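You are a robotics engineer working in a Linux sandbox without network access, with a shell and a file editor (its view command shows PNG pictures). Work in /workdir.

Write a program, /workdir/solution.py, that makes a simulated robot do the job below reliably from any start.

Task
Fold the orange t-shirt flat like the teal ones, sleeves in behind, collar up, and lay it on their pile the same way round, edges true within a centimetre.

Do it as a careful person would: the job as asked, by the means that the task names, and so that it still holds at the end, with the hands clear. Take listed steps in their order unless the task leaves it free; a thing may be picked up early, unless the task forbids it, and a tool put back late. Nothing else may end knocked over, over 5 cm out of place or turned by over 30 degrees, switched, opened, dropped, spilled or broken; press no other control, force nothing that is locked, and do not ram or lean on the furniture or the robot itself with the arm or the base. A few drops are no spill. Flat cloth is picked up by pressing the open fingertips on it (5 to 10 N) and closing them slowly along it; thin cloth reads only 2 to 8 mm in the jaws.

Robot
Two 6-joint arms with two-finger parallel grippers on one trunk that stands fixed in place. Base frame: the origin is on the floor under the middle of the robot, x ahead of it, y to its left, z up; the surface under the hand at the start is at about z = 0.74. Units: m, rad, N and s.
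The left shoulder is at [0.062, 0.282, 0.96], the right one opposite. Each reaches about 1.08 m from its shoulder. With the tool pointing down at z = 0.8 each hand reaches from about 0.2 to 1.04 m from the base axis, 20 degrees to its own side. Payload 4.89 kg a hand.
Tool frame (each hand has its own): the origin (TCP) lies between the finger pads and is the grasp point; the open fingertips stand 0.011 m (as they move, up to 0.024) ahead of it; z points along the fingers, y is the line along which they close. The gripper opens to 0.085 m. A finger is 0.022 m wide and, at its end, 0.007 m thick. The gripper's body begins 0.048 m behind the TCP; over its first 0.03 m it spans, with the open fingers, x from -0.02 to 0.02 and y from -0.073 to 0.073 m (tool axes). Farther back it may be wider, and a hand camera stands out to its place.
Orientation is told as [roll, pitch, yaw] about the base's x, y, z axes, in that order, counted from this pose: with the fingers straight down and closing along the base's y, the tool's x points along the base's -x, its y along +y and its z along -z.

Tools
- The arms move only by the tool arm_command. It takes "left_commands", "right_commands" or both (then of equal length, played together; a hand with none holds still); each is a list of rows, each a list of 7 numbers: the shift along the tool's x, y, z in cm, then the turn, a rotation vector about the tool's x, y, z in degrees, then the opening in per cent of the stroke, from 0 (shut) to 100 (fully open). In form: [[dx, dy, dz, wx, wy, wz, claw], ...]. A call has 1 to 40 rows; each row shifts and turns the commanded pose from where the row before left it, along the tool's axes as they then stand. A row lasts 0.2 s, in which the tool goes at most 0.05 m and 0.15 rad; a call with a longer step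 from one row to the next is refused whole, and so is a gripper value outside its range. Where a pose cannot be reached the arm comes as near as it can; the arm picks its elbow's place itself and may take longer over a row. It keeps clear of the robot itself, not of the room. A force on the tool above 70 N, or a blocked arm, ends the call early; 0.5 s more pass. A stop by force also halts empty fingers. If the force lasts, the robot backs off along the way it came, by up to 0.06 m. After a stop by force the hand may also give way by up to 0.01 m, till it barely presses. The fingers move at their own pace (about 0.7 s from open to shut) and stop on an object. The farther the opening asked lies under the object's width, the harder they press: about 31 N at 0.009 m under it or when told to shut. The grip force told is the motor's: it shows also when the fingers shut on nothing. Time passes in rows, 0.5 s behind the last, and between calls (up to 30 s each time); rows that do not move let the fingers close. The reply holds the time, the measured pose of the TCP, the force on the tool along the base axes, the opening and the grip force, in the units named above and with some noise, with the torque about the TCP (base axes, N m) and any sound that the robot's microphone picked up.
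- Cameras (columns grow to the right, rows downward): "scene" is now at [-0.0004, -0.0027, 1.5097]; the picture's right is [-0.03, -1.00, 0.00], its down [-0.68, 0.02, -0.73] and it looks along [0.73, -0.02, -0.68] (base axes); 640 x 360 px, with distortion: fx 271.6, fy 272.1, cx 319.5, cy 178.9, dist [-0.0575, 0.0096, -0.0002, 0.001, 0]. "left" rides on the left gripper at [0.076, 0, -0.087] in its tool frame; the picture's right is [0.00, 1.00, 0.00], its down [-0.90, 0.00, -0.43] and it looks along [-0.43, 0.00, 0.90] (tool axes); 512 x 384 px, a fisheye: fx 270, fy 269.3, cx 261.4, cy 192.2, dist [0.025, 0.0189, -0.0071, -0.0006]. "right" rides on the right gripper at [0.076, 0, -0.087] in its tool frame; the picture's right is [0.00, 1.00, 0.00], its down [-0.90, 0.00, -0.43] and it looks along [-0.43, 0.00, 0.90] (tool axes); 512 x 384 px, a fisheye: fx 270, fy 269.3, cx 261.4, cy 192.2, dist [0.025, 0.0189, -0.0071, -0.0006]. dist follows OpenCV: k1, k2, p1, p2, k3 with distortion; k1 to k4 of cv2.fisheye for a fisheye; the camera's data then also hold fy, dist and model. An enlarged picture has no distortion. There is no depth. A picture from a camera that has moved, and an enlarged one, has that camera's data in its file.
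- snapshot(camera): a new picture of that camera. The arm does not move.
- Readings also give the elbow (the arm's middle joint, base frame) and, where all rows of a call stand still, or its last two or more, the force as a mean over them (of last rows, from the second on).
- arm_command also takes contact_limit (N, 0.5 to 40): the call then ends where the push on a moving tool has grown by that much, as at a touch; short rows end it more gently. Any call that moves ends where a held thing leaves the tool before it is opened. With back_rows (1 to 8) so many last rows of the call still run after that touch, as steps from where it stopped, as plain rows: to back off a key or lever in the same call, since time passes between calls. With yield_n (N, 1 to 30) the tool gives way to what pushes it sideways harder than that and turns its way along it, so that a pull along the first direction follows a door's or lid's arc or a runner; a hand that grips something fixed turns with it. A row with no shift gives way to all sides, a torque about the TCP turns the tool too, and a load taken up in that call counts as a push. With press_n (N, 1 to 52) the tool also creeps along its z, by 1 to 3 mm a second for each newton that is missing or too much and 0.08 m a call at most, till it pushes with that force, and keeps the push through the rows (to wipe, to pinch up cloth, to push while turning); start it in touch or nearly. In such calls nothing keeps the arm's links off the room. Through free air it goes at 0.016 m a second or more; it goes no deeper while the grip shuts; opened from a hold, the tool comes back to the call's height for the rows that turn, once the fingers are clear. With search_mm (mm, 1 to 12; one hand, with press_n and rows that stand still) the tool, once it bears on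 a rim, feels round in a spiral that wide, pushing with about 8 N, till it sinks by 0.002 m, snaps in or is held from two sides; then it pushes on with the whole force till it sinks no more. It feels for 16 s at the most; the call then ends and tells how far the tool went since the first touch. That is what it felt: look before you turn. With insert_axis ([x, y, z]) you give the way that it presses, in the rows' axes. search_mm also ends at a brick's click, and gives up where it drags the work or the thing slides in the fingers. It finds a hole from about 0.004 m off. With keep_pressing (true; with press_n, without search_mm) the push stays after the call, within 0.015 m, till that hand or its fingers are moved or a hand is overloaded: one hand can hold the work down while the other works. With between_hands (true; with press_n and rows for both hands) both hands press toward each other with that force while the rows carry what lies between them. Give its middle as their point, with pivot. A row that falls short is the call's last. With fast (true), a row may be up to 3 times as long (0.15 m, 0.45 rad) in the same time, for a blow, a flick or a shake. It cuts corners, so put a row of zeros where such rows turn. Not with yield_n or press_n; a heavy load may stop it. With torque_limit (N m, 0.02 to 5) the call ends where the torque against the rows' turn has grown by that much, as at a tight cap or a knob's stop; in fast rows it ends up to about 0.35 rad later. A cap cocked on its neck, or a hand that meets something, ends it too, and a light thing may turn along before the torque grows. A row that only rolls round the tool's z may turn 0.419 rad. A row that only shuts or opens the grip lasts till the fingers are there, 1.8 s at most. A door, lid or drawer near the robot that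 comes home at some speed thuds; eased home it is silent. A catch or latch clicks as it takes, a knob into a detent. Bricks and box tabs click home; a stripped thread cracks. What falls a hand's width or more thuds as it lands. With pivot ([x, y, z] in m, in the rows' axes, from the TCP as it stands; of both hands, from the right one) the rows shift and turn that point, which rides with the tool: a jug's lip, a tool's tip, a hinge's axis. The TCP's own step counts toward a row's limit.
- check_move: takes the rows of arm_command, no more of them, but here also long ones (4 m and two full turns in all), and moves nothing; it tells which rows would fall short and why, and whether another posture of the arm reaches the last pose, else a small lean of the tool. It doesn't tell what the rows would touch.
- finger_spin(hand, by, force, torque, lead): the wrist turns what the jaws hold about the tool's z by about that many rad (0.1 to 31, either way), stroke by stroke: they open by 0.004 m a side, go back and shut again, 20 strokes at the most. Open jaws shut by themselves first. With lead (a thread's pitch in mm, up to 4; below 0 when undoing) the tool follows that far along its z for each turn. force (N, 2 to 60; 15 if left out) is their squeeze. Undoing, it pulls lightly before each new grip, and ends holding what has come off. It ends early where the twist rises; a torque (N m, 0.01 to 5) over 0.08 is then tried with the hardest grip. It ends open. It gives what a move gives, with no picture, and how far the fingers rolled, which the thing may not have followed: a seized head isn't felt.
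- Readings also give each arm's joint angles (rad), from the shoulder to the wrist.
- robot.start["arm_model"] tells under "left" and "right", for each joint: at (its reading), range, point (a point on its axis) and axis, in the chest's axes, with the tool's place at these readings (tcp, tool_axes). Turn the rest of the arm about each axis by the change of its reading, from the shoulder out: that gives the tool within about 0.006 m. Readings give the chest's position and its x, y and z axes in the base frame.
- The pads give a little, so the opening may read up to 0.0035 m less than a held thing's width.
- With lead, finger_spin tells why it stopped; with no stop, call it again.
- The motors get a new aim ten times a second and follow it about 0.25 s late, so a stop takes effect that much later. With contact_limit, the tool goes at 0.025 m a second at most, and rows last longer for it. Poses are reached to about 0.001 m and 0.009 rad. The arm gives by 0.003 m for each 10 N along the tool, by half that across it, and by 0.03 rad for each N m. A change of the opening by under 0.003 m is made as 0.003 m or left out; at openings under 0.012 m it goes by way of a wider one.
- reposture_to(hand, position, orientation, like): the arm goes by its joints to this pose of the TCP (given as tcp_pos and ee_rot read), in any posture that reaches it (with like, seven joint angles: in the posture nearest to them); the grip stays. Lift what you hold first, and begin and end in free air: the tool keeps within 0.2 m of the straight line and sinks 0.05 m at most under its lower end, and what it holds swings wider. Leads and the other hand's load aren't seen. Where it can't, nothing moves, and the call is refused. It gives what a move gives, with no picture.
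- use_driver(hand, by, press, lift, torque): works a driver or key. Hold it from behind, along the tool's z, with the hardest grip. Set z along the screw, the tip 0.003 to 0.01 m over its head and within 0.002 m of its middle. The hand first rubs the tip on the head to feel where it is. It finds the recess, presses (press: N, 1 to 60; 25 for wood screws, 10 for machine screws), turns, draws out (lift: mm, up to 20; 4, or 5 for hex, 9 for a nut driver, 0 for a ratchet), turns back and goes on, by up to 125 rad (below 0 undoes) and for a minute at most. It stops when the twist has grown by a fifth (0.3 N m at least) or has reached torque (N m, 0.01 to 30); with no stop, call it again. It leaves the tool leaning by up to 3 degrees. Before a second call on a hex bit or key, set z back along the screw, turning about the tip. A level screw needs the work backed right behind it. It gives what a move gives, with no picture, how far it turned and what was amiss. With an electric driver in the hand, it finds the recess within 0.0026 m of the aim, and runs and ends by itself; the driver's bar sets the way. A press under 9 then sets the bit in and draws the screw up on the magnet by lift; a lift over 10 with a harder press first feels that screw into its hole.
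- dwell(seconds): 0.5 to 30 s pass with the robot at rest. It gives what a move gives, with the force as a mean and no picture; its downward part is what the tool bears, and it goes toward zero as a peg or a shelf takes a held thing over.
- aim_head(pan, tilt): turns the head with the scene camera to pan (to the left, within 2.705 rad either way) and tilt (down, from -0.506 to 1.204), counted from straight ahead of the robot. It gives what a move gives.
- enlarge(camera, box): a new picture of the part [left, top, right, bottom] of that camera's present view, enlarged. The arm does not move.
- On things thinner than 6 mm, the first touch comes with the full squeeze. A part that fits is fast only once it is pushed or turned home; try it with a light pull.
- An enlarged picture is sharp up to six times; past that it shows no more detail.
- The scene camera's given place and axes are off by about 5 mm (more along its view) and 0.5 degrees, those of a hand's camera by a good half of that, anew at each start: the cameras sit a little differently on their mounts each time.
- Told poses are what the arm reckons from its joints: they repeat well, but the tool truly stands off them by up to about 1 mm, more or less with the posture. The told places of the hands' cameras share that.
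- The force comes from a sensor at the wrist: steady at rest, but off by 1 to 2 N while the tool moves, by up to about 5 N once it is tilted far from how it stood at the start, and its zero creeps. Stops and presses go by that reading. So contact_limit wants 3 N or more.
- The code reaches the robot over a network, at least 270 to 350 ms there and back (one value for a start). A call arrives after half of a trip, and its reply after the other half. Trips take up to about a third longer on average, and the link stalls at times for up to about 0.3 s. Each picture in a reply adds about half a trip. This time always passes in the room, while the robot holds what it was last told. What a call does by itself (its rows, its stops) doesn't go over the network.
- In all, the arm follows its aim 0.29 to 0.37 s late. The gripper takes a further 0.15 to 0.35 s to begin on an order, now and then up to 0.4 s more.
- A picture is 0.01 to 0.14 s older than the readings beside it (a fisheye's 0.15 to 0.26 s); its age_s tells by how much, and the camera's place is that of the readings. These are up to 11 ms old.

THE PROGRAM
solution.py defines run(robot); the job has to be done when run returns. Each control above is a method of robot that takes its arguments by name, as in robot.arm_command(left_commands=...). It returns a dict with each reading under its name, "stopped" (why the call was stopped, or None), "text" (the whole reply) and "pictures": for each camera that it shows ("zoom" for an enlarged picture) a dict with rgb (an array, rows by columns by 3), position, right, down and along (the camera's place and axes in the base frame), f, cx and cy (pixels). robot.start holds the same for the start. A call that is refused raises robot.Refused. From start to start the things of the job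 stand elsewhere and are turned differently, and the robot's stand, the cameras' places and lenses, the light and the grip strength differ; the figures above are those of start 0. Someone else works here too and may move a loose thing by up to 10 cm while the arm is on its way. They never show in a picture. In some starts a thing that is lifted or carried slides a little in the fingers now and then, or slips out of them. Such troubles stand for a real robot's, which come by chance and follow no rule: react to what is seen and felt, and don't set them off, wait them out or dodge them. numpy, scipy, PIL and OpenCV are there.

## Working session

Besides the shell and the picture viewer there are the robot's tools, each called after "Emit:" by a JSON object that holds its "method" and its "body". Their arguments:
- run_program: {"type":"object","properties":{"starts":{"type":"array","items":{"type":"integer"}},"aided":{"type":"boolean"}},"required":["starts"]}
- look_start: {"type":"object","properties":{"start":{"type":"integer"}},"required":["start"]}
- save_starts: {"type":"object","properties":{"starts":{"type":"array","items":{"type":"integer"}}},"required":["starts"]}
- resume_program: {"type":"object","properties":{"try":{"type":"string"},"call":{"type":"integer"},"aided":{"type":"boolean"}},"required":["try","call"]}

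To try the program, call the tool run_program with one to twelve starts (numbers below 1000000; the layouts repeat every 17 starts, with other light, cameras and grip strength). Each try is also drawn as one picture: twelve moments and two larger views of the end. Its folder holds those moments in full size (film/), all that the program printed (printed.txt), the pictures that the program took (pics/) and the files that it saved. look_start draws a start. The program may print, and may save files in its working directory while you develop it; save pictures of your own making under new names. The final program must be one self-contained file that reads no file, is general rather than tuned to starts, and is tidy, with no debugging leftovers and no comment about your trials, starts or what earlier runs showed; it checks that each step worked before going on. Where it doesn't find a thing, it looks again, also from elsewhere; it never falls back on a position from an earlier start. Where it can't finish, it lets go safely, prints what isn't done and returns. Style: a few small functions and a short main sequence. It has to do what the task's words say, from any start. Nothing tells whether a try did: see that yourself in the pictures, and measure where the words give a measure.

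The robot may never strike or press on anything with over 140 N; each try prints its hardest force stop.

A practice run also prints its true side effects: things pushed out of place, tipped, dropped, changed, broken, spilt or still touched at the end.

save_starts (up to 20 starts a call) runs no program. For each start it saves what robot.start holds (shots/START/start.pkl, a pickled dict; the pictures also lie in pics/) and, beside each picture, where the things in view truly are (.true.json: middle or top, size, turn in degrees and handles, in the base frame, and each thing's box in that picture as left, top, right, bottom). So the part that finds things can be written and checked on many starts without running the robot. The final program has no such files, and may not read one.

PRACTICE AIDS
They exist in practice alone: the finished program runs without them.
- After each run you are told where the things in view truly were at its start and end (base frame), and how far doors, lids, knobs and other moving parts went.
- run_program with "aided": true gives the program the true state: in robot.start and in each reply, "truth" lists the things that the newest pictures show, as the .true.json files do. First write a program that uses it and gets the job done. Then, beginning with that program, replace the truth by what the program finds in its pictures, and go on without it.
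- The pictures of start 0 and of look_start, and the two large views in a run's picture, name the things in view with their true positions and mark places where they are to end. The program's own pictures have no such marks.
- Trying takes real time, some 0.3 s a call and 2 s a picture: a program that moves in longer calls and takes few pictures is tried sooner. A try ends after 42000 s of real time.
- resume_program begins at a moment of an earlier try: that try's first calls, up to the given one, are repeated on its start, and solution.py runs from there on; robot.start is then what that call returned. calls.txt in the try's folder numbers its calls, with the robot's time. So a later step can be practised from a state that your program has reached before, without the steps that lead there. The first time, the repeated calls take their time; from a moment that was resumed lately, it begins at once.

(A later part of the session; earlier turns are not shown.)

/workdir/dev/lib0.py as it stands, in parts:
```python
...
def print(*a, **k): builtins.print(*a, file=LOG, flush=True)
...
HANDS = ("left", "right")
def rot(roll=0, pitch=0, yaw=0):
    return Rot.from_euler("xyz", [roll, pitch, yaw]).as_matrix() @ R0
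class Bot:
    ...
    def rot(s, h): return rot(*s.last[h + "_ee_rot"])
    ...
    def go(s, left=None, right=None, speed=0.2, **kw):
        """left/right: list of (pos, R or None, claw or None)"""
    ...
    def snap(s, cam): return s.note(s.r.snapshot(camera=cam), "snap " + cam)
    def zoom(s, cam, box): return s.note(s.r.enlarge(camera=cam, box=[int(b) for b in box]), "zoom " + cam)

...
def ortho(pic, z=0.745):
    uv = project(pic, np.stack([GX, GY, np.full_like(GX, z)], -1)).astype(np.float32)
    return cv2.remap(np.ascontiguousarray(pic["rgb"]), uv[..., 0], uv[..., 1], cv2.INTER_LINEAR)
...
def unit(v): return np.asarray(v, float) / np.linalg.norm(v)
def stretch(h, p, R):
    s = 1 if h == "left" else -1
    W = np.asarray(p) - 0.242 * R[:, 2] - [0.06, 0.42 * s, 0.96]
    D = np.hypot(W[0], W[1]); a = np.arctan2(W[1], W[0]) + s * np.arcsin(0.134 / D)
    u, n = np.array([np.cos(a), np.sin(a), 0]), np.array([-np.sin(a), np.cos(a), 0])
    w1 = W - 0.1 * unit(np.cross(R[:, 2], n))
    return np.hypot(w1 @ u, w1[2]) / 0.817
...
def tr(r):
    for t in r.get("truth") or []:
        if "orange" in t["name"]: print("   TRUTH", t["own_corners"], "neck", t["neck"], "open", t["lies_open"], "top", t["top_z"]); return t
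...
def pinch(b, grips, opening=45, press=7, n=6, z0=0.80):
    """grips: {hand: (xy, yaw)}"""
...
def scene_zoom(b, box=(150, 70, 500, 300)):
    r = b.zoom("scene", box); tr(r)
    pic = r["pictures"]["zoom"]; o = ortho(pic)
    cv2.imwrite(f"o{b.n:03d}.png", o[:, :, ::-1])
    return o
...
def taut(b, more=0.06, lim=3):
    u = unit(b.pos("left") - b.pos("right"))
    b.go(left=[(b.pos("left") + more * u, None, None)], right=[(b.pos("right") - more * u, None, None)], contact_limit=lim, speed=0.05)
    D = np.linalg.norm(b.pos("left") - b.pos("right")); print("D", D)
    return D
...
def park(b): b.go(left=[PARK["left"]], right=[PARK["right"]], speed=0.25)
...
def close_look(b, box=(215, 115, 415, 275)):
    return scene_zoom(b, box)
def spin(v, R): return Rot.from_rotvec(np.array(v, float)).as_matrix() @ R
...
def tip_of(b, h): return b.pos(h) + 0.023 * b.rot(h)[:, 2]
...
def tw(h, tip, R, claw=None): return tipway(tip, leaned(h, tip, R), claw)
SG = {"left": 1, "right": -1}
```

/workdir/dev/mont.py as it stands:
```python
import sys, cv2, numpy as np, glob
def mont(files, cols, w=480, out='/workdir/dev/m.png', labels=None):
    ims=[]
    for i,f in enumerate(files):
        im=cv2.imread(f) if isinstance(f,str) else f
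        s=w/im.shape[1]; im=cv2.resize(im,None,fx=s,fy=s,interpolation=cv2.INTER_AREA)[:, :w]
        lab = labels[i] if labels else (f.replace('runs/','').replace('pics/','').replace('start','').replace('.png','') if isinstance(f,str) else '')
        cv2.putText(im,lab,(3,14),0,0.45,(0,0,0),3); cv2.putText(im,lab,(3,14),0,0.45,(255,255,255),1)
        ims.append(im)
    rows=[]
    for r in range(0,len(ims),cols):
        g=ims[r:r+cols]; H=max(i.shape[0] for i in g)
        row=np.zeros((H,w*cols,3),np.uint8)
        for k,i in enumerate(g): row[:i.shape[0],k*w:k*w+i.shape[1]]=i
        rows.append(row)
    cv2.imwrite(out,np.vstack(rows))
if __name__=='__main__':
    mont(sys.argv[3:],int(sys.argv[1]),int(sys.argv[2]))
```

View /workdir/dev/m.png

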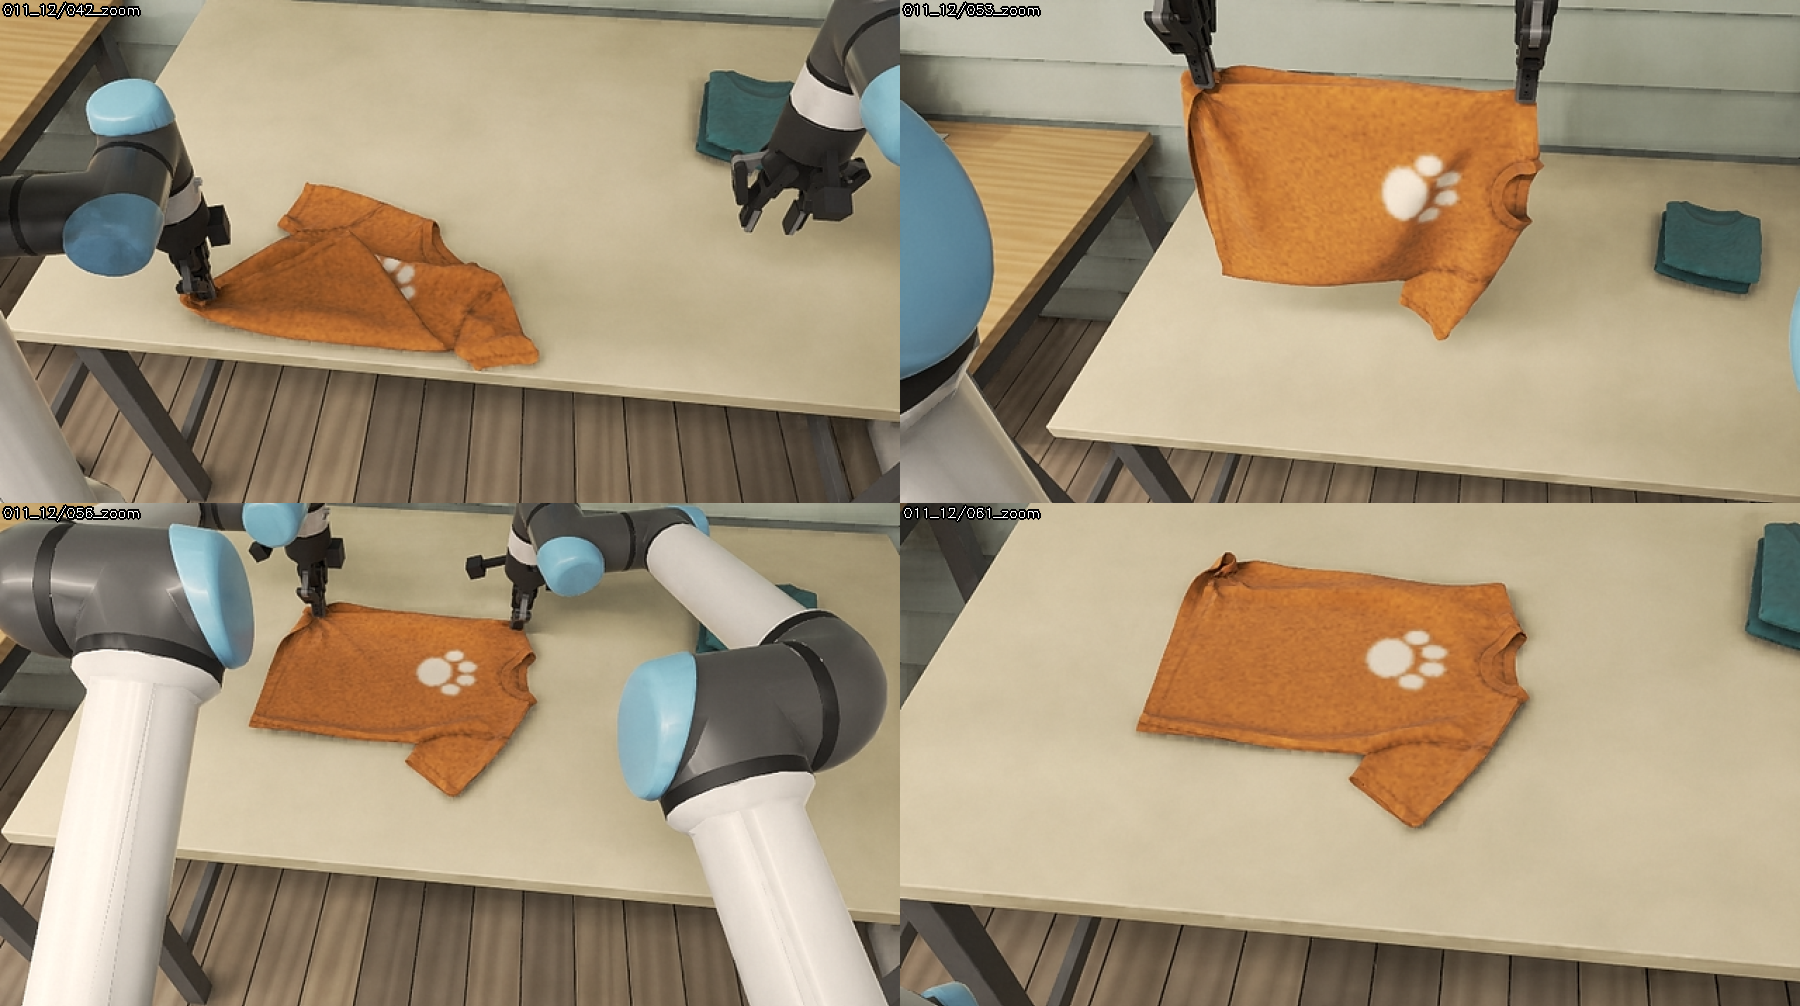

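```bash
cd /workdir; cat > dev/grid.py <<'E'
import sys, cv2, numpy as np
def grid(f, box, s=3, marks=()):
    x0,x1,y0,y1=box
    im=cv2.imread(f) if isinstance(f,str) else f
    r0,r1,c0,c1=[int(round(v)) for v in ((1.2-x1)/.002,(1.2-x0)/.002,(.9-y1)/.002,(.9-y0)/.002)]
    im=cv2.resize(im[r0:r1,c0:c1],None,fx=s,fy=s,interpolation=cv2.INTER_CUBIC)
    px=lambda x,y:(int(((y1-y)/.002+.5)*s),int(((x1-x)/.002+.5)*s))
    ov=im.copy()
    for x in np.arange(np.ceil(x0*20)/20,x1,0.05):
        cv2.line(ov,px(x,y1),px(x,y0),(255,255,255),1); cv2.putText(im,f'{x:.2f}',px(x,y1),0,0.4,(0,0,0),1)
    for y in np.arange(np.ceil(y0*20)/20,y1,0.05):
        cv2.line(ov,px(x0,y),px(x1,y),(255,255,255),1); cv2.putText(im,f'{y:.2f}',px(x0+.005,y),0,0.4,(0,0,0),1)
    im=cv2.addWeighted(im,0.75,ov,0.25,0)
    for m in marks: cv2.circle(im,px(*m[:2]),4,(255,0,0),-1)
    return im
if __name__=='__main__':
    box=[float(v) for v in sys.argv[1].split(',')]
    ims=[grid(f,box) for f in sys.argv[2:]]
    cv2.imwrite('/workdir/dev/m.png',np.hstack(ims))
E
python3 dev/grid.py 0.5,1.0,-0.15,0.45 runs/011_start12/o017.png; tail -4 runs/011_start12/calls.txt
```

```text
40 108.6 s arm_command
41 110.0 s arm_command
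42 114.0 s arm_command
43 114.3 s enlarge
```

View /workdir/dev/m.png

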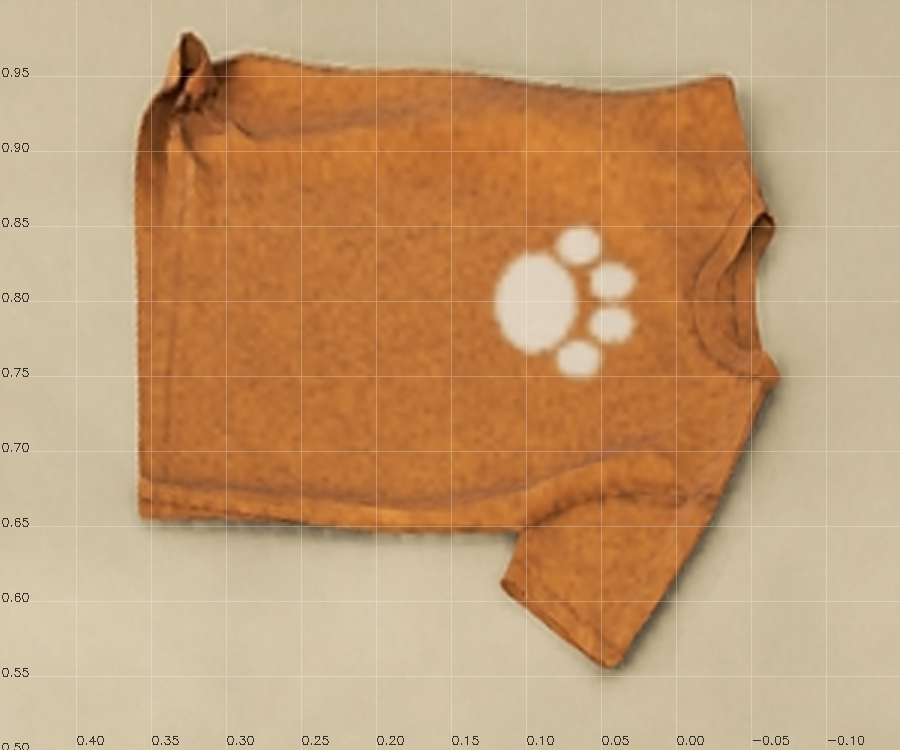

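```bash
cd /workdir; cat >> dev/lib0.py <<'E'
def edge_point(P, S, N, d, inset):
    e = unit(N - S); n = np.array([-e[1], e[0]]); n *= np.sign(n @ (P.mean(0) - S))
    q = S + d * e; band = P[(np.abs((P - q) @ e) < 0.005) & (np.abs((P - q) @ n) < 0.07)]; q = band[np.argmin(band @ n)]
    return q + inset * n, e
def carry(b, c, th, D, way, yaws=(-np.pi / 2, -np.pi / 2), speed=0.2, claw=None):
    """way: (s forward, height of tips over table, forward lean)"""
    f = np.array([np.cos(th), np.sin(th), 0]); l = np.array([-f[1], f[0], 0]); c = np.array([*c, 0.742])
    return b.go(**{h: [tw(h, c + s * f + SG[h] * D / 2 * l + [0, 0, z], spin(-ln * l, rot(0, 0, th + yw)), claw) for s, z, ln in way] for h, yw in zip(HANDS, yaws)}, speed=speed)
E
cat > dev/e10.py <<'E'
def run(robot):
    b = Bot(robot)
    pinch(b, {"left": ([0.712, 0.347], -np.pi / 2), "right": ([0.71, -0.031], -np.pi / 2)}, n=3, press=9)
    D = 0.378
    carry(b, (0.71, 0.16), 0, D, [(0, 0.06, 0), (0.02, 0.25, 0), (0.02, 0.39, 0)], speed=0.25)
    D = taut(b, 0.03, 3) - 0.008
    tr(b.zoom("scene", [120, 0, 440, 260]))
    c, th = (0.76, 0.26), np.pi / 4
    carry(b, c, th, D, [(-0.19, 0.36, 0)], speed=0.25)
    tr(carry(b, c, th, D, [(-0.17, 0.33, 0), (0, 0.16, 0)], speed=0.15))
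    scene_zoom(b)
    carry(b, c, th, D, [(-0.07, 0.125, 0.15), (-0.13, 0.06, 0.35), (-0.165, 0.014, 0.5)], speed=0.15)
    scene_zoom(b)
    carry(b, c, th, D, [(-0.165, 0.014, 0.5)], claw=20)
    carry(b, c, th, D, [(-0.20, 0.035, 0.5), (-0.22, 0.10, 0.5)], claw=20)
    park(b)
    close_look(b, (185, 95, 425, 265))
E
cat dev/lib0.py dev/e10.py > solution.py
```

```text
(no output)
```

Emit:
{"method": "resume_program", "body": {"try": "011_start12", "call": 42, "aided": true}}

```text
start 12: the program ran to its end; ended at 150 s after 15 calls; force stops 0; side effects: none; picture: runs/012_start12/film.png
truly, at the start (base frame, m): orange t-shirt middle [0.85, -0.078, 0.766], its own corners (two of the hem, then the upper outer ends) [[0.865, -0.09, 0.741], [0.849, -0.025, 0.741], [0.839, 0.016, 0.745], [0.892, -0.168, 0.741]], the middle of its top edge [0.883, 0.032, 0.741], 24% lying open
truly, at the end (base frame, m): orange t-shirt middle [0.697, 0.185, 0.749], its own corners (two of the hem, then the upper outer ends) [[0.558, 0.346, 0.744], [0.502, 0.315, 0.742], [0.81, 0.142, 0.747], [0.737, 0.085, 0.741]], the middle of its top edge [0.836, 0.054, 0.742], 50% lying open
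```

```bash
cd /workdir; cut -c1-230 runs/012_start12/log.txt; python3 dev/mont.py 2 900 runs/012_start12/pics/*zoom.png
```

```text
[1] go17 wall 9.4 t=118.4 stop=None  l:[0.7118, 0.3462, 0.7724] [0.002, -0.005, -1.572] F[-0.5, 0.1, 0.7] w0.0387 r:[0.7127, -0.0326, 0.77] [0.0, -0.009, -1.572] F[0.3, 1.1, 1.2] w0.0385
[2] go5 wall 25.9 t=119.9 stop=stopped in row 3 (right hand): the force on the to  l:[0.7119, 0.3462, 0.7658] [0.002, -0.005, -1.572] F[-0.2, 0.2, 0.9] w0.0387 r:[0.7119, -0.0327, 0.7652] [0.003, -0.005, -1.573] F[0.2, 0.6, 1.3] w
[3] close wall 139.0 t=127.8 stop=None  l:[0.7123, 0.346, 0.7668] [0.002, 0.002, -1.573] F[-2.0, 1.0, 10.1] w0.0036 r:[0.7127, -0.0323, 0.7663] [0.002, 0.0, -1.573] F[1.8, 0.2, 8.0] w0.0039
['t: 127.8']
[4] go9 wall 182.1 t=130.6 stop=None  l:[0.7305, 0.3499, 1.1501] [0.0, 0.002, -1.573] F[-0.5, 0.6, -0.2] w0.0036 r:[0.7301, -0.0291, 1.1507] [-0.002, 0.0, -1.573] F[0.7, 1.1, -0.2] w0.0036
[5] go3 wall 213.3 t=132.3 stop=stopped in row 3 (right hand): the force on the to  l:[0.7308, 0.3623, 1.1496] [0.0, -0.002, -1.572] F[-0.3, -1.9, -0.1] w0.0036 r:[0.7305, -0.0423, 1.1512] [-0.003, 0.002, -1.573] F[0.1, 3.0, -0.6]
D 0.4046032748260944
[6] zoom scene wall 219.5 t=None stop=None 
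   TRUTH [[0.754, 0.355, 0.881], [0.717, 0.382, 1.098], [0.71, 0.039, 0.999], [0.751, 0.041, 0.825]] neck [0.722, -0.044, 1.048] open 0.14 top 1.141
[7] go6 wall 262.1 t=135.1 stop=None  l:[0.4848, 0.2661, 1.1264] [0.003, 0.002, -0.784] F[-0.3, -0.1, -0.5] w0.0036 r:[0.764, -0.015, 1.1245] [0.056, -0.019, -0.787] F[-0.7, 1.5, -0.5] w0.0036
[8] go11 wall 321.7 t=138.2 stop=None  l:[0.6199, 0.3994, 0.9238] [-0.007, 0.002, -0.787] F[0.4, -0.1, -0.4] w0.0036 r:[0.8917, 0.1144, 0.9229] [0.452, -0.095, -0.806] F[-1.1, 1.8, -0.4] w0.0036
   TRUTH [[0.564, 0.351, 0.744], [0.593, 0.405, 0.873], [0.83, 0.155, 0.768], [0.743, 0.083, 0.741]] neck [0.913, 0.122, 0.822] open 0.35 top 0.915
[9] zoom scene wall 328.0 t=None stop=None 
   TRUTH [[0.564, 0.35, 0.744], [0.594, 0.406, 0.873], [0.837, 0.161, 0.767], [0.743, 0.083, 0.741]] neck [0.914, 0.122, 0.823] open 0.36 top 0.914
[10] go10 wall 391.8 t=141.7 stop=None  l:[0.4953, 0.2764, 0.7767] [0.503, 0.001, -0.786] F[0.2, -1.6, -0.1] w0.0036 r:[0.775, -0.0052, 0.777] [0.501, 0.0, -0.786] F[-0.4, 2.6, 0.8] w0.0036
[11] zoom scene wall 398.3 t=None stop=None 
   TRUTH [[0.56, 0.346, 0.744], [0.502, 0.315, 0.742], [0.813, 0.139, 0.747], [0.741, 0.082, 0.741]] neck [0.841, 0.051, 0.742] open 0.49 top 0.772
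[12] go1 wall 428.1 t=143.9 stop=None  l:[0.4952, 0.2754, 0.7755] [0.501, 0.002, -0.785] F[-0.3, -0.3, 0.0] w0.0177 r:[0.7757, -0.0046, 0.7758] [0.498, 0.002, -0.785] F[0.1, 1.7, -0.3] w0.0169
[13] go4 wall 446.5 t=145.6 stop=None  l:[0.4558, 0.2375, 0.8624] [0.496, -0.005, -0.785] F[-0.7, -0.9, -0.8] w0.0177 r:[0.7368, -0.0434, 0.8617] [0.5, 0.002, -0.785] F[-0.4, 1.8, -0.7] w0.0169
[14] go12 wall 455.3 t=149.0 stop=None  l:[0.4507, 0.5993, 1.0008] [0.002, -0.002, -0.002] F[-0.5, -0.1, -0.9] w0.0853 r:[0.4497, -0.5493, 1.0002] [0.0, -0.007, 0.001] F[0.7, 0.0, 0.3] w0.0853
[15] zoom scene wall 456.8 t=None stop=None 
   TRUTH [[0.558, 0.346, 0.744], [0.502, 0.315, 0.742], [0.81, 0.142, 0.747], [0.737, 0.085, 0.741]] neck [0.836, 0.054, 0.742] open 0.5 top 0.772
```

View /workdir/dev/m.png

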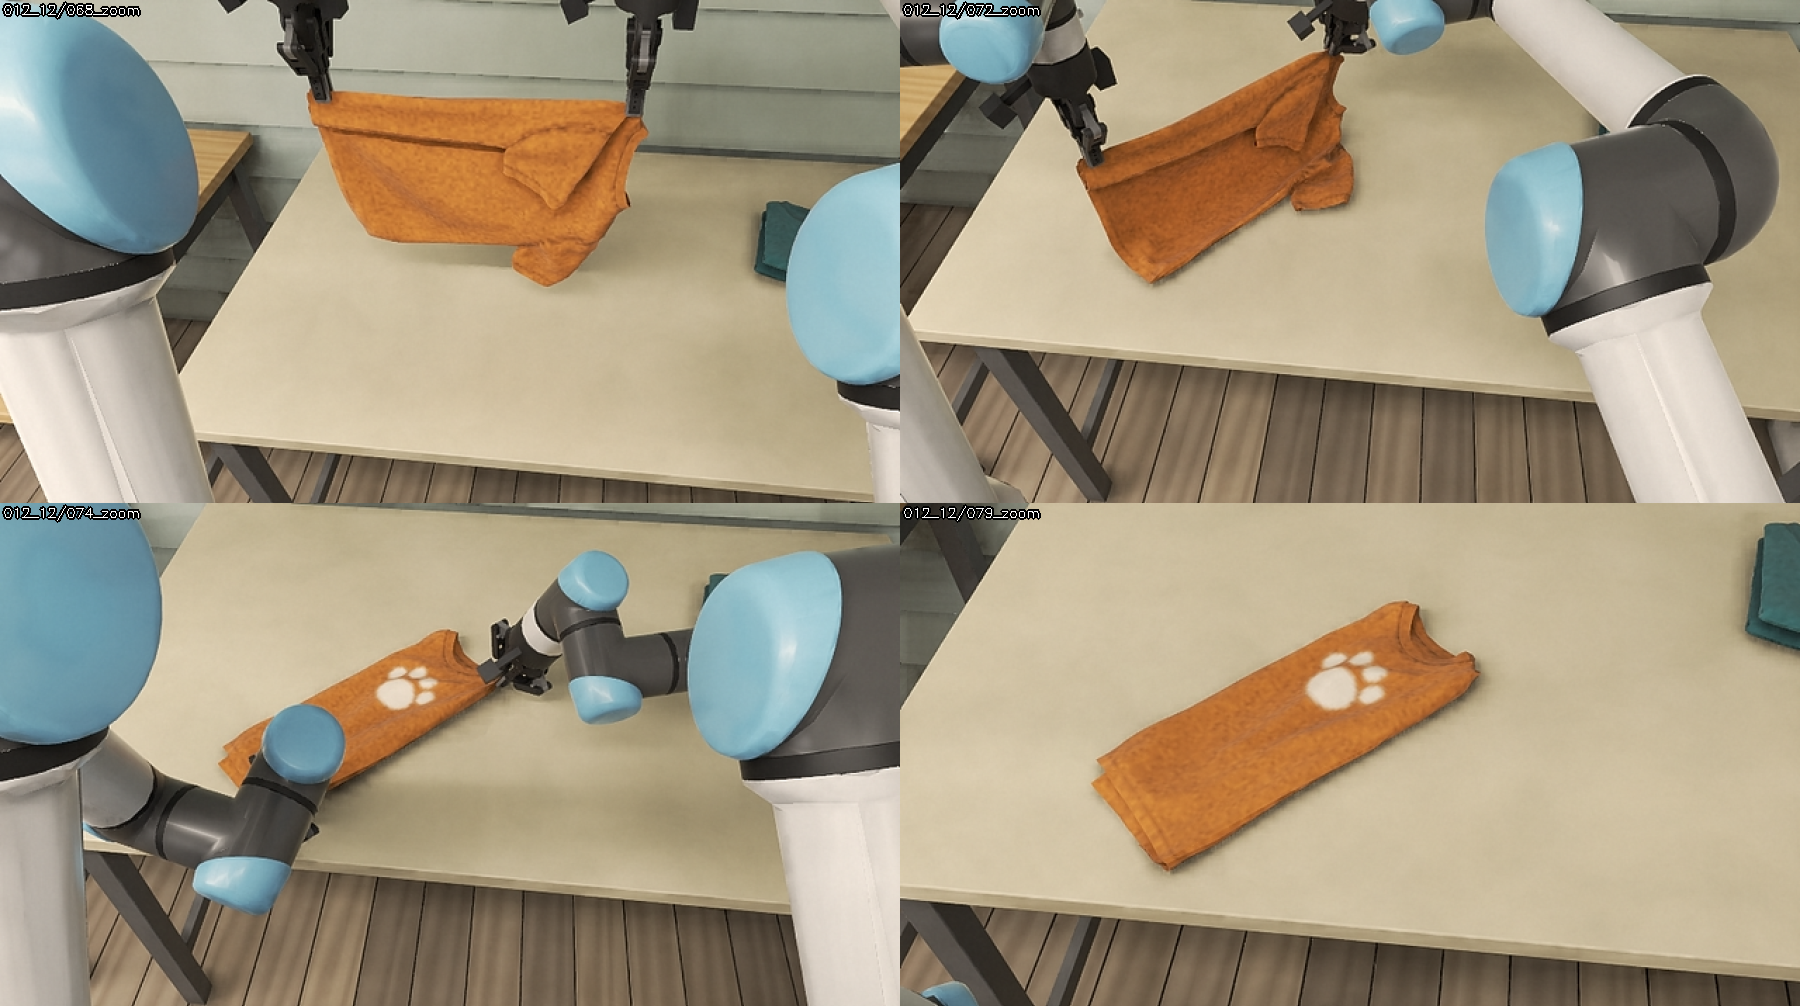

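```bash
cd /workdir; cat > dev/strip.py <<'E'
import sys, cv2, numpy as np
def view(f, c, th, box=(0.3,0.18), s=1500):
    im=cv2.imread(f) if isinstance(f,str) else f
    a=np.array([np.cos(th),np.sin(th)]); n=np.array([-a[1],a[0]])
    A,N=np.meshgrid(np.arange(-box[0],box[0],1/s),np.arange(box[1],-box[1],-1/s))
    X=c[0]+A*a[0]+N*n[0]; Y=c[1]+A*a[1]+N*n[1]
    o=cv2.remap(im,((.9-Y)/.002).astype(np.float32),((1.2-X)/.002).astype(np.float32),cv2.INTER_CUBIC)
    ov=o.copy()
    for v in np.arange(-0.3,0.31,0.05):
        x=int((v+box[0])*s); y=int((box[1]-v)*s)
        cv2.line(ov,(x,0),(x,2000),(255,255,255)); cv2.line(ov,(0,y),(2000,y),(255,255,255))
        cv2.putText(o,f'{v:.2f}',(x,12),0,0.4,(0,0,0)); cv2.putText(o,f'{v:.2f}',(0,y),0,0.4,(0,0,0))
    return cv2.addWeighted(o,.75,ov,.25,0)
if __name__=='__main__':
    x,y,t=[float(v) for v in sys.argv[1].split(',')]
    cv2.imwrite('/workdir/dev/m.png',np.vstack([view(f,(x,y),np.radians(t)) for f in sys.argv[2:]]))
E
python3 dev/strip.py 0.69,0.19,-45 runs/012_start12/o015.png; tail -16 runs/012_start12/calls.txt
```

```text
42 114.0 s arm_command
43 118.4 s arm_command
44 119.9 s arm_command
45 127.8 s arm_command
46 130.6 s arm_command
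47 132.3 s arm_command
48 132.6 s enlarge
49 135.1 s arm_command
50 138.2 s arm_command
51 138.5 s enlarge
52 141.7 s arm_command
53 141.9 s enlarge
54 143.9 s arm_command
55 145.6 s arm_command
56 149.0 s arm_command
57 149.3 s enlarge
```

View /workdir/dev/m.png

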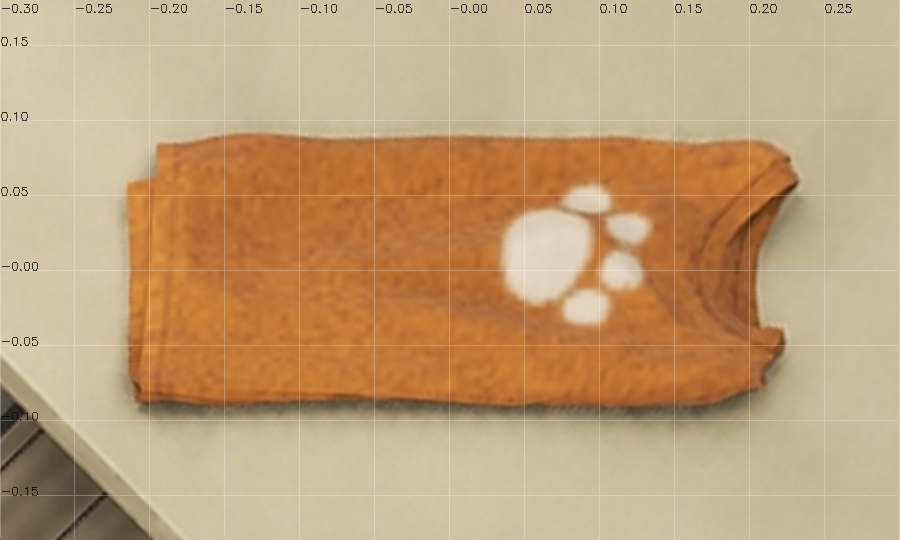

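```bash
cd /workdir; python3 - <<'E'
import pickle
L=pickle.load(open('runs/012_start12/log.pkl','rb'))
for t in L[-1][1]['truth']: print(t)
E
cat >> dev/lib0.py <<'E'
def pile(b):
    t = max([t for t in b.last["truth"] if "teal" in t["name"]], key=lambda t: (t.get("middle") or t.get("top"))[2])
    return t
def one(b, c, th, way, z0=0.782, speed=0.2, claw=None):
    f = np.array([np.cos(th), np.sin(th), 0]); l = np.array([-f[1], f[0], 0]); c = np.array([*c, z0])
    return b.go(right=[tw("right", c + s * f + [0, 0, z], spin(-ln * l, rot(0, 0, th + np.pi / 2)), claw) for s, z, ln in way], speed=speed)
E
```

```text
{'name': 'orange t-shirt', 'centre': [0.697, 0.185, 0.749], 'corners': [[0.773, -0.003, 0.758], [0.882, 0.078, 0.755], [0.611, 0.401, 0.742], [0.478, 0.282, 0.753]], 'top_z': 0.772, 'own_corners': [[0.558, 0.346, 0.744], [0.502, 0.315, 0.742], [0.81, 0.142, 0.747], [0.737, 0.085, 0.741]], 'lies_open': 0.5, 'neck': [0.836, 0.054, 0.742]}
```

```bash
cd /workdir; cat shots/12/pics/000_scene.true.json | head -c 1500; echo; python3 - <<'E'
import json,glob
for s in range(17):
    T=json.load(open(f'shots/{s}/pics/000_scene.true.json'))
    T=T if isinstance(T,list) else T.get('things',T)
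    print(s,[ {k:v for k,v in t.items() if k not in('name','box')} for t in T if 'teal' in t['name']][:2])
E
```

```text
{"time_s": 0.0, "things": [{"name": "orange t-shirt", "centre": [0.85, -0.078, 0.766], "corners": [[0.919, -0.195, 0.747], [0.915, 0.017, 0.748], [0.754, -0.012, 0.745], [0.768, -0.136, 0.771]], "top_z": 0.813, "own_corners": [[0.865, -0.09, 0.741], [0.849, -0.025, 0.741], [0.839, 0.016, 0.745], [0.892, -0.168, 0.741]], "lies_open": 0.24, "neck": [0.883, 0.032, 0.741], "box": [305, 158, 378, 199]}]}
0 [{'centre': [0.834, -0.398, 0.771], 'size': [0.189, 0.229, 0.021], 'yaw': -72.0, 'tilt': 0, 'foot_top_z': [0.761, 0.782]}, {'centre': [0.832, -0.391, 0.75], 'size': [0.189, 0.229, 0.021], 'yaw': -75.0, 'tilt': 0, 'foot_top_z': [0.738, 0.762]}]
1 [{'centre': [0.966, -0.341, 0.771], 'size': [0.189, 0.229, 0.021], 'yaw': -117.0, 'tilt': 0, 'foot_top_z': [0.761, 0.782]}, {'centre': [0.964, -0.333, 0.75], 'size': [0.189, 0.229, 0.021], 'yaw': -120.0, 'tilt': 0, 'foot_top_z': [0.738, 0.762]}]
2 [{'centre': [0.794, -0.349, 0.771], 'size': [0.189, 0.229, 0.021], 'yaw': -116.0, 'tilt': 0, 'foot_top_z': [0.761, 0.782]}, {'centre': [0.793, -0.34, 0.75], 'size': [0.189, 0.229, 0.021], 'yaw': -119.0, 'tilt': 0, 'foot_top_z': [0.738, 0.762]}]
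3 [{'centre': [0.778, -0.332, 0.771], 'size': [0.189, 0.229, 0.021], 'yaw': -91.0, 'tilt': 0, 'foot_top_z': [0.761, 0.782]}, {'centre': [0.776, -0.33, 0.75], 'size': [0.189, 0.229, 0.021], 'yaw': -93.0, 'tilt': 0, 'foot_top_z': [0.738, 0.762]}]
4 [{'centre': [0.733, -0.247, 0.771], 'size': [0.189, 0.229, 0.021], 'yaw': -94.0, 'tilt': 0, 'foot_top_z': [0.761, 0.782]}, {'centre': [0.731, -0.248, 0.75], 'size': [0.189, 0.229, 0.021], 'yaw': -96.0, 'tilt': 0, 'foot_top_z': [0.738, 0.762]}]
5 []
6 []
7 [{'centre': [0.831, -0.569, 0.771], 'size': [0.189, 0.229, 0.021], 'yaw': -83.0, 'tilt': 0, 'foot_top_z': [0.761, 0.782]}, {'centre': [0.831, -0.562, 0.75], 'size': [0.189, 0.229, 0.021], 'yaw': -86.0, 'tilt': 0, 'foot_top_z': [0.738, 0.762]}]
8 []
9 [{'centre': [0.791, -0.217, 0.771], 'size': [0.189, 0.229, 0.021], 'yaw': -122.0, 'tilt': 0, 'foot_top_z': [0.761, 0.782]}, {'centre': [0.789, -0.208, 0.75], 'size': [0.189, 0.229, 0.021], 'yaw': -125.0, 'tilt': 0, 'foot_top_z': [0.738, 0.762]}]
10 [{'centre': [0.72, -0.494, 0.771], 'size': [0.189, 0.229, 0.021], 'yaw': -87.0, 'tilt': 0, 'foot_top_z': [0.761, 0.782]}, {'centre': [0.72, -0.489, 0.75], 'size': [0.189, 0.229, 0.021], 'yaw': -89.0, 'tilt': 0, 'foot_top_z': [0.738, 0.762]}]
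11 [{'centre': [0.83, -0.51, 0.771], 'size': [0.189, 0.229, 0.021], 'yaw': -93.0, 'tilt': 0, 'foot_top_z': [0.761, 0.782]}, {'centre': [0.828, -0.51, 0.75], 'size': [0.189, 0.229, 0.021], 'yaw': -95.0, 'tilt': 0, 'foot_top_z': [0.738, 0.762]}]
12 []
13 []
14 [{'centre': [0.834, -0.106, 0.771], 'size': [0.189, 0.229, 0.021], 'yaw': -97.0, 'tilt': 0, 'foot_top_z': [0.761, 0.782]}, {'centre': [0.832, -0.109, 0.75], 'size': [0.189, 0.229, 0.021], 'yaw': -99.0, 'tilt': 0, 'foot_top_z': [0.738, 0.762]}]
15 [{'centre': [0.831, -0.273, 0.771], 'size': [0.189, 0.229, 0.021], 'yaw': -82.0, 'tilt': 0, 'foot_top_z': [0.761, 0.782]}, {'centre': [0.831, -0.265, 0.75], 'size': [0.189, 0.229, 0.021], 'yaw': -85.0, 'tilt': 0, 'foot_top_z': [0.738, 0.762]}]
16 [{'centre': [0.802, -0.43, 0.771], 'size': [0.189, 0.229, 0.021], 'yaw': -119.0, 'tilt': 0, 'foot_top_z': [0.761, 0.782]}, {'centre': [0.801, -0.421, 0.75], 'size': [0.189, 0.229, 0.021], 'yaw': -122.0, 'tilt': 0, 'foot_top_z': [0.738, 0.762]}]
```

```bash
cd /workdir; python3 - <<'E'
import pickle
L=pickle.load(open('runs/005_start12/log.pkl','rb'))
for t in L[-1][1]['truth']: print(t)
E
```

```text
{'name': 'orange t-shirt', 'centre': [0.602, 0.096, 0.746], 'corners': [[0.784, -0.074, 0.742], [0.817, 0.234, 0.745], [0.506, 0.346, 0.746], [0.505, -0.143, 0.765]], 'top_z': 0.766, 'own_corners': [[0.817, 0.234, 0.745], [0.784, -0.074, 0.742], [0.519, -0.138, 0.75], [0.525, 0.341, 0.754]], 'lies_open': 0.71, 'neck': [0.593, 0.1, 0.746]}
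```

```bash
cd /workdir; python3 - <<'E'
import pickle, sys, os
os.chdir('/tmp'); sys.path.insert(0,'/workdir/dev')
from lib0 import *
from grid import grid
L=pickle.load(open('/workdir/runs/005_start12/log.pkl','rb'))
pic=L[-1][1]['pictures']['zoom']
o=ortho(pic,0.782)[:,:,::-1]
a=grid(np.ascontiguousarray(o),(0.7,1.15,-0.65,-0.2),4)
b=cv2.imread('/workdir/start0/pics/000_right.png'); b=cv2.resize(b,(900,675))
c=np.zeros((900,1800,3),np.uint8); c[:a.shape[0],:a.shape[1]]=a; c[:675,900:]=b
cv2.imwrite('/workdir/dev/m.png',c)
E
```

```text
(no output)
```

View /workdir/dev/m.png

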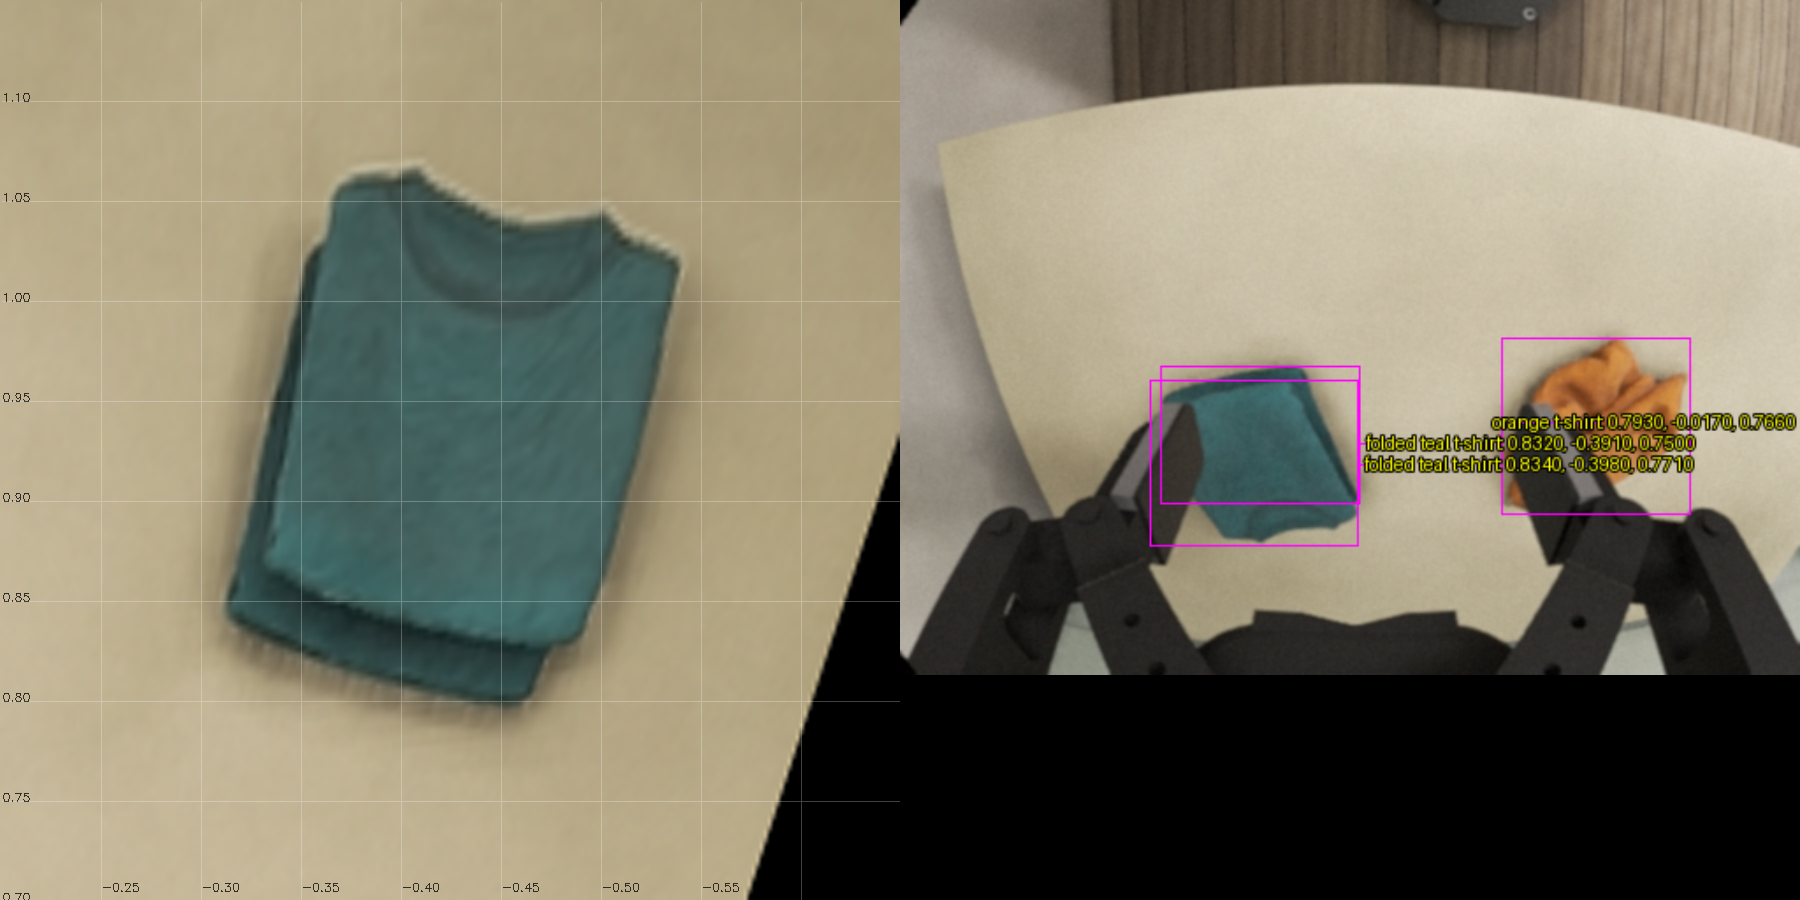

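```bash
cd /workdir; cat >> dev/lib0.py <<'E'
def hand_look(b, h, p, height=0.42, yaw=0.):
    """camera above p, a little back"""
    for t in np.arange(-0.12, 0.8, 0.04):
        R = rot(0, -t, yaw)
        view = R @ unit([-0.16, 0, 0.987])
        cam = np.array([*p, 0.76]) - height * view
        tcp = cam - R @ [0.076, 0, -0.087]
        if stretch(h, tcp, R) < 0.97: break
    b.go(**{h: [(tcp, R, 100)]}, speed=0.25)
    r = b.snap(h); pic = r["pictures"][h]
    o = ortho(pic); cv2.imwrite(f"h{b.n:03d}.png", o[:, :, ::-1])
    return pic
E
cat > dev/e11.py <<'E'
def run(robot):
    b = Bot(robot)
    r = b.snap("scene"); print(r["truth"])
    T = [t for t in r["truth"] if "teal" in t["name"]]
    t = max(T, key=lambda t: t["centre"][2]) if T else {"centre": [0.945, -0.435], "yaw": -103}
    c, th = t["centre"][:2], np.radians(t["yaw"] + 90)
    hand_look(b, "right", c, 0.33)
    hand_look(b, "right", (0.69, 0.19))
    a = unit([1, -1])
    pinch(b, {"right": (np.array([0.69, 0.19]) - 0.008 * a, np.pi / 4)}, n=3, press=9, opening=60)
    p = tip_of(b, "right")
    b.go(right=[tw("right", p + [0, 0, 0.3], b.rot("right"))], speed=0.2)
    tr(b.zoom("scene", [170, 30, 400, 260]))
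    one(b, c, th, [(0.13, 0.26, 0)], speed=0.25)
    b.zoom("scene", [330, 30, 560, 230])
    one(b, c, th, [(0.125, 0.225, 0), (0.0, 0.11, 0.35), (-0.095, 0.02, 0.7)], speed=0.15)
    b.zoom("scene", [350, 90, 520, 210])
    one(b, c, th, [(-0.095, 0.02, 0.7)], claw=25)
    one(b, c, th, [(-0.13, 0.04, 0.7), (-0.15, 0.10, 0.7)], claw=25)
    hand_look(b, "right", c, 0.33)
    park(b)
    tr(b.zoom("scene", [350, 90, 520, 210]))
E
cat dev/lib0.py dev/e11.py > solution.py
```

```text
(no output)
```

Emit:
{"method": "resume_program", "body": {"try": "012_start12", "call": 56, "aided": true}}

```text
start 12: the program ran to its end; ended at 193 s after 20 calls; force stops 0; side effects: none; picture: runs/013_start12/film.png
truly, at the start (base frame, m): orange t-shirt middle [0.85, -0.078, 0.766], its own corners (two of the hem, then the upper outer ends) [[0.865, -0.09, 0.741], [0.849, -0.025, 0.741], [0.839, 0.016, 0.745], [0.892, -0.168, 0.741]], the middle of its top edge [0.883, 0.032, 0.741], 24% lying open
truly, at the end (base frame, m): orange t-shirt middle [0.943, -0.434, 0.8], its own corners (two of the hem, then the upper outer ends) [[1.025, -0.44, 0.8], [1.0, -0.489, 0.783], [1.032, -0.479, 0.783], [0.984, -0.461, 0.803]], the middle of its top edge [1.038, -0.441, 0.792], 26% lying open
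```

```bash
cd /workdir; cut -c1-330 runs/013_start12/log.txt | sed 's/l:\[.*r:/r:/'; python3 dev/mont.py 3 620 runs/013_start12/pics/*.png
```

```text
[1] snap scene wall 1.4 t=None stop=None 
[{'name': 'orange t-shirt', 'centre': [0.697, 0.185, 0.749], 'corners': [[0.773, -0.003, 0.758], [0.882, 0.078, 0.755], [0.611, 0.401, 0.742], [0.478, 0.282, 0.753]], 'top_z': 0.772, 'own_corners': [[0.558, 0.346, 0.744], [0.502, 0.315, 0.742], [0.81, 0.142, 0.747], [0.737, 0.085, 0.741]], 'lies_open': 0.5, 'neck': [0.836, 0.054
[2] go11 wall 6.5 t=152.8 stop=None  r:[0.9399, -0.4369, 0.9959] [0.0, -0.112, 0.0] F[-0.2, 1.3, -0.6] w0.0853
[3] snap right wall 8.1 t=None stop=None 
[4] go14 wall 14.9 t=157.0 stop=None  r:[0.6477, 0.1911, 1.0835] [-0.003, -0.164, -0.005] F[0.6, 0.8, -0.6] w0.0853
[5] snap right wall 16.6 t=None stop=None 
[6] go8 wall 27.2 t=160.0 stop=None  r:[0.6846, 0.1964, 0.7731] [0.0, -0.002, 0.785] F[0.2, 1.8, 0.4] w0.0515
[7] go5 wall 53.7 t=161.6 stop=stopped in row 4 (right hand): the force on the to  r:[0.6847, 0.1966, 0.7646] [0.002, -0.004, 0.785] F[0.7, 0.5, 1.6] w0.0515
[8] close wall 201.6 t=170.0 stop=None  r:[0.6846, 0.1974, 0.7675] [0.007, -0.007, 0.791] F[-1.8, 1.5, 9.2] w0.0065
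['t: 170.0']
[9] go8 wall 243.0 t=172.5 stop=None  r:[0.6817, 0.1954, 1.0627] [-0.002, -0.159, 0.789] F[0.5, 1.6, -1.2] w0.0039
[10] zoom scene wall 248.7 t=None stop=None 
   TRUTH [[0.683, 0.222, 0.858], [0.621, 0.194, 0.827], [0.661, 0.199, 0.833], [0.661, 0.212, 0.9]] neck [0.705, 0.181, 0.849] open 0.12 top 1.063
[11] go16 wall 313.3 t=177.1 stop=None  r:[1.0586, -0.4635, 1.0579] [-0.648, -0.115, 1.384] F[-0.2, 1.3, -0.5] w0.0039
[12] zoom scene wall 317.3 t=None stop=None 
[13] go13 wall 368.4 t=181.1 stop=None  r:[0.8385, -0.4092, 0.8193] [-0.7, -0.002, 1.34] F[-0.8, 1.9, 0.0] w0.0039
[14] zoom scene wall 374.1 t=None stop=None 
[15] go1 wall 400.4 t=183.3 stop=None  r:[0.8379, -0.4103, 0.819] [-0.7, 0.005, 1.347] F[-0.7, 1.9, 0.0] w0.0208
[16] go4 wall 413.9 t=185.1 stop=None  r:[0.7843, -0.3979, 0.8993] [-0.702, -0.002, 1.34] F[-1.2, 1.0, -1.2] w0.0208
[17] go11 wall 417.9 t=188.2 stop=None  r:[0.9402, -0.4339, 1.0001] [0.002, -0.121, 0.005] F[0.0, 1.2, -0.7] w0.0853
[18] snap right wall 419.2 t=None stop=None 
[19] go11 wall 423.6 t=192.0 stop=None  r:[0.4493, -0.549, 0.9995] [0.002, 0.002, -0.004] F[0.8, 1.3, -0.1] w0.0853
[20] zoom scene wall 424.7 t=None stop=None 
   TRUTH [[1.025, -0.44, 0.8], [1.0, -0.489, 0.783], [1.032, -0.479, 0.783], [0.984, -0.461, 0.803]] neck [1.038, -0.441, 0.792] open 0.26 top 0.824
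```

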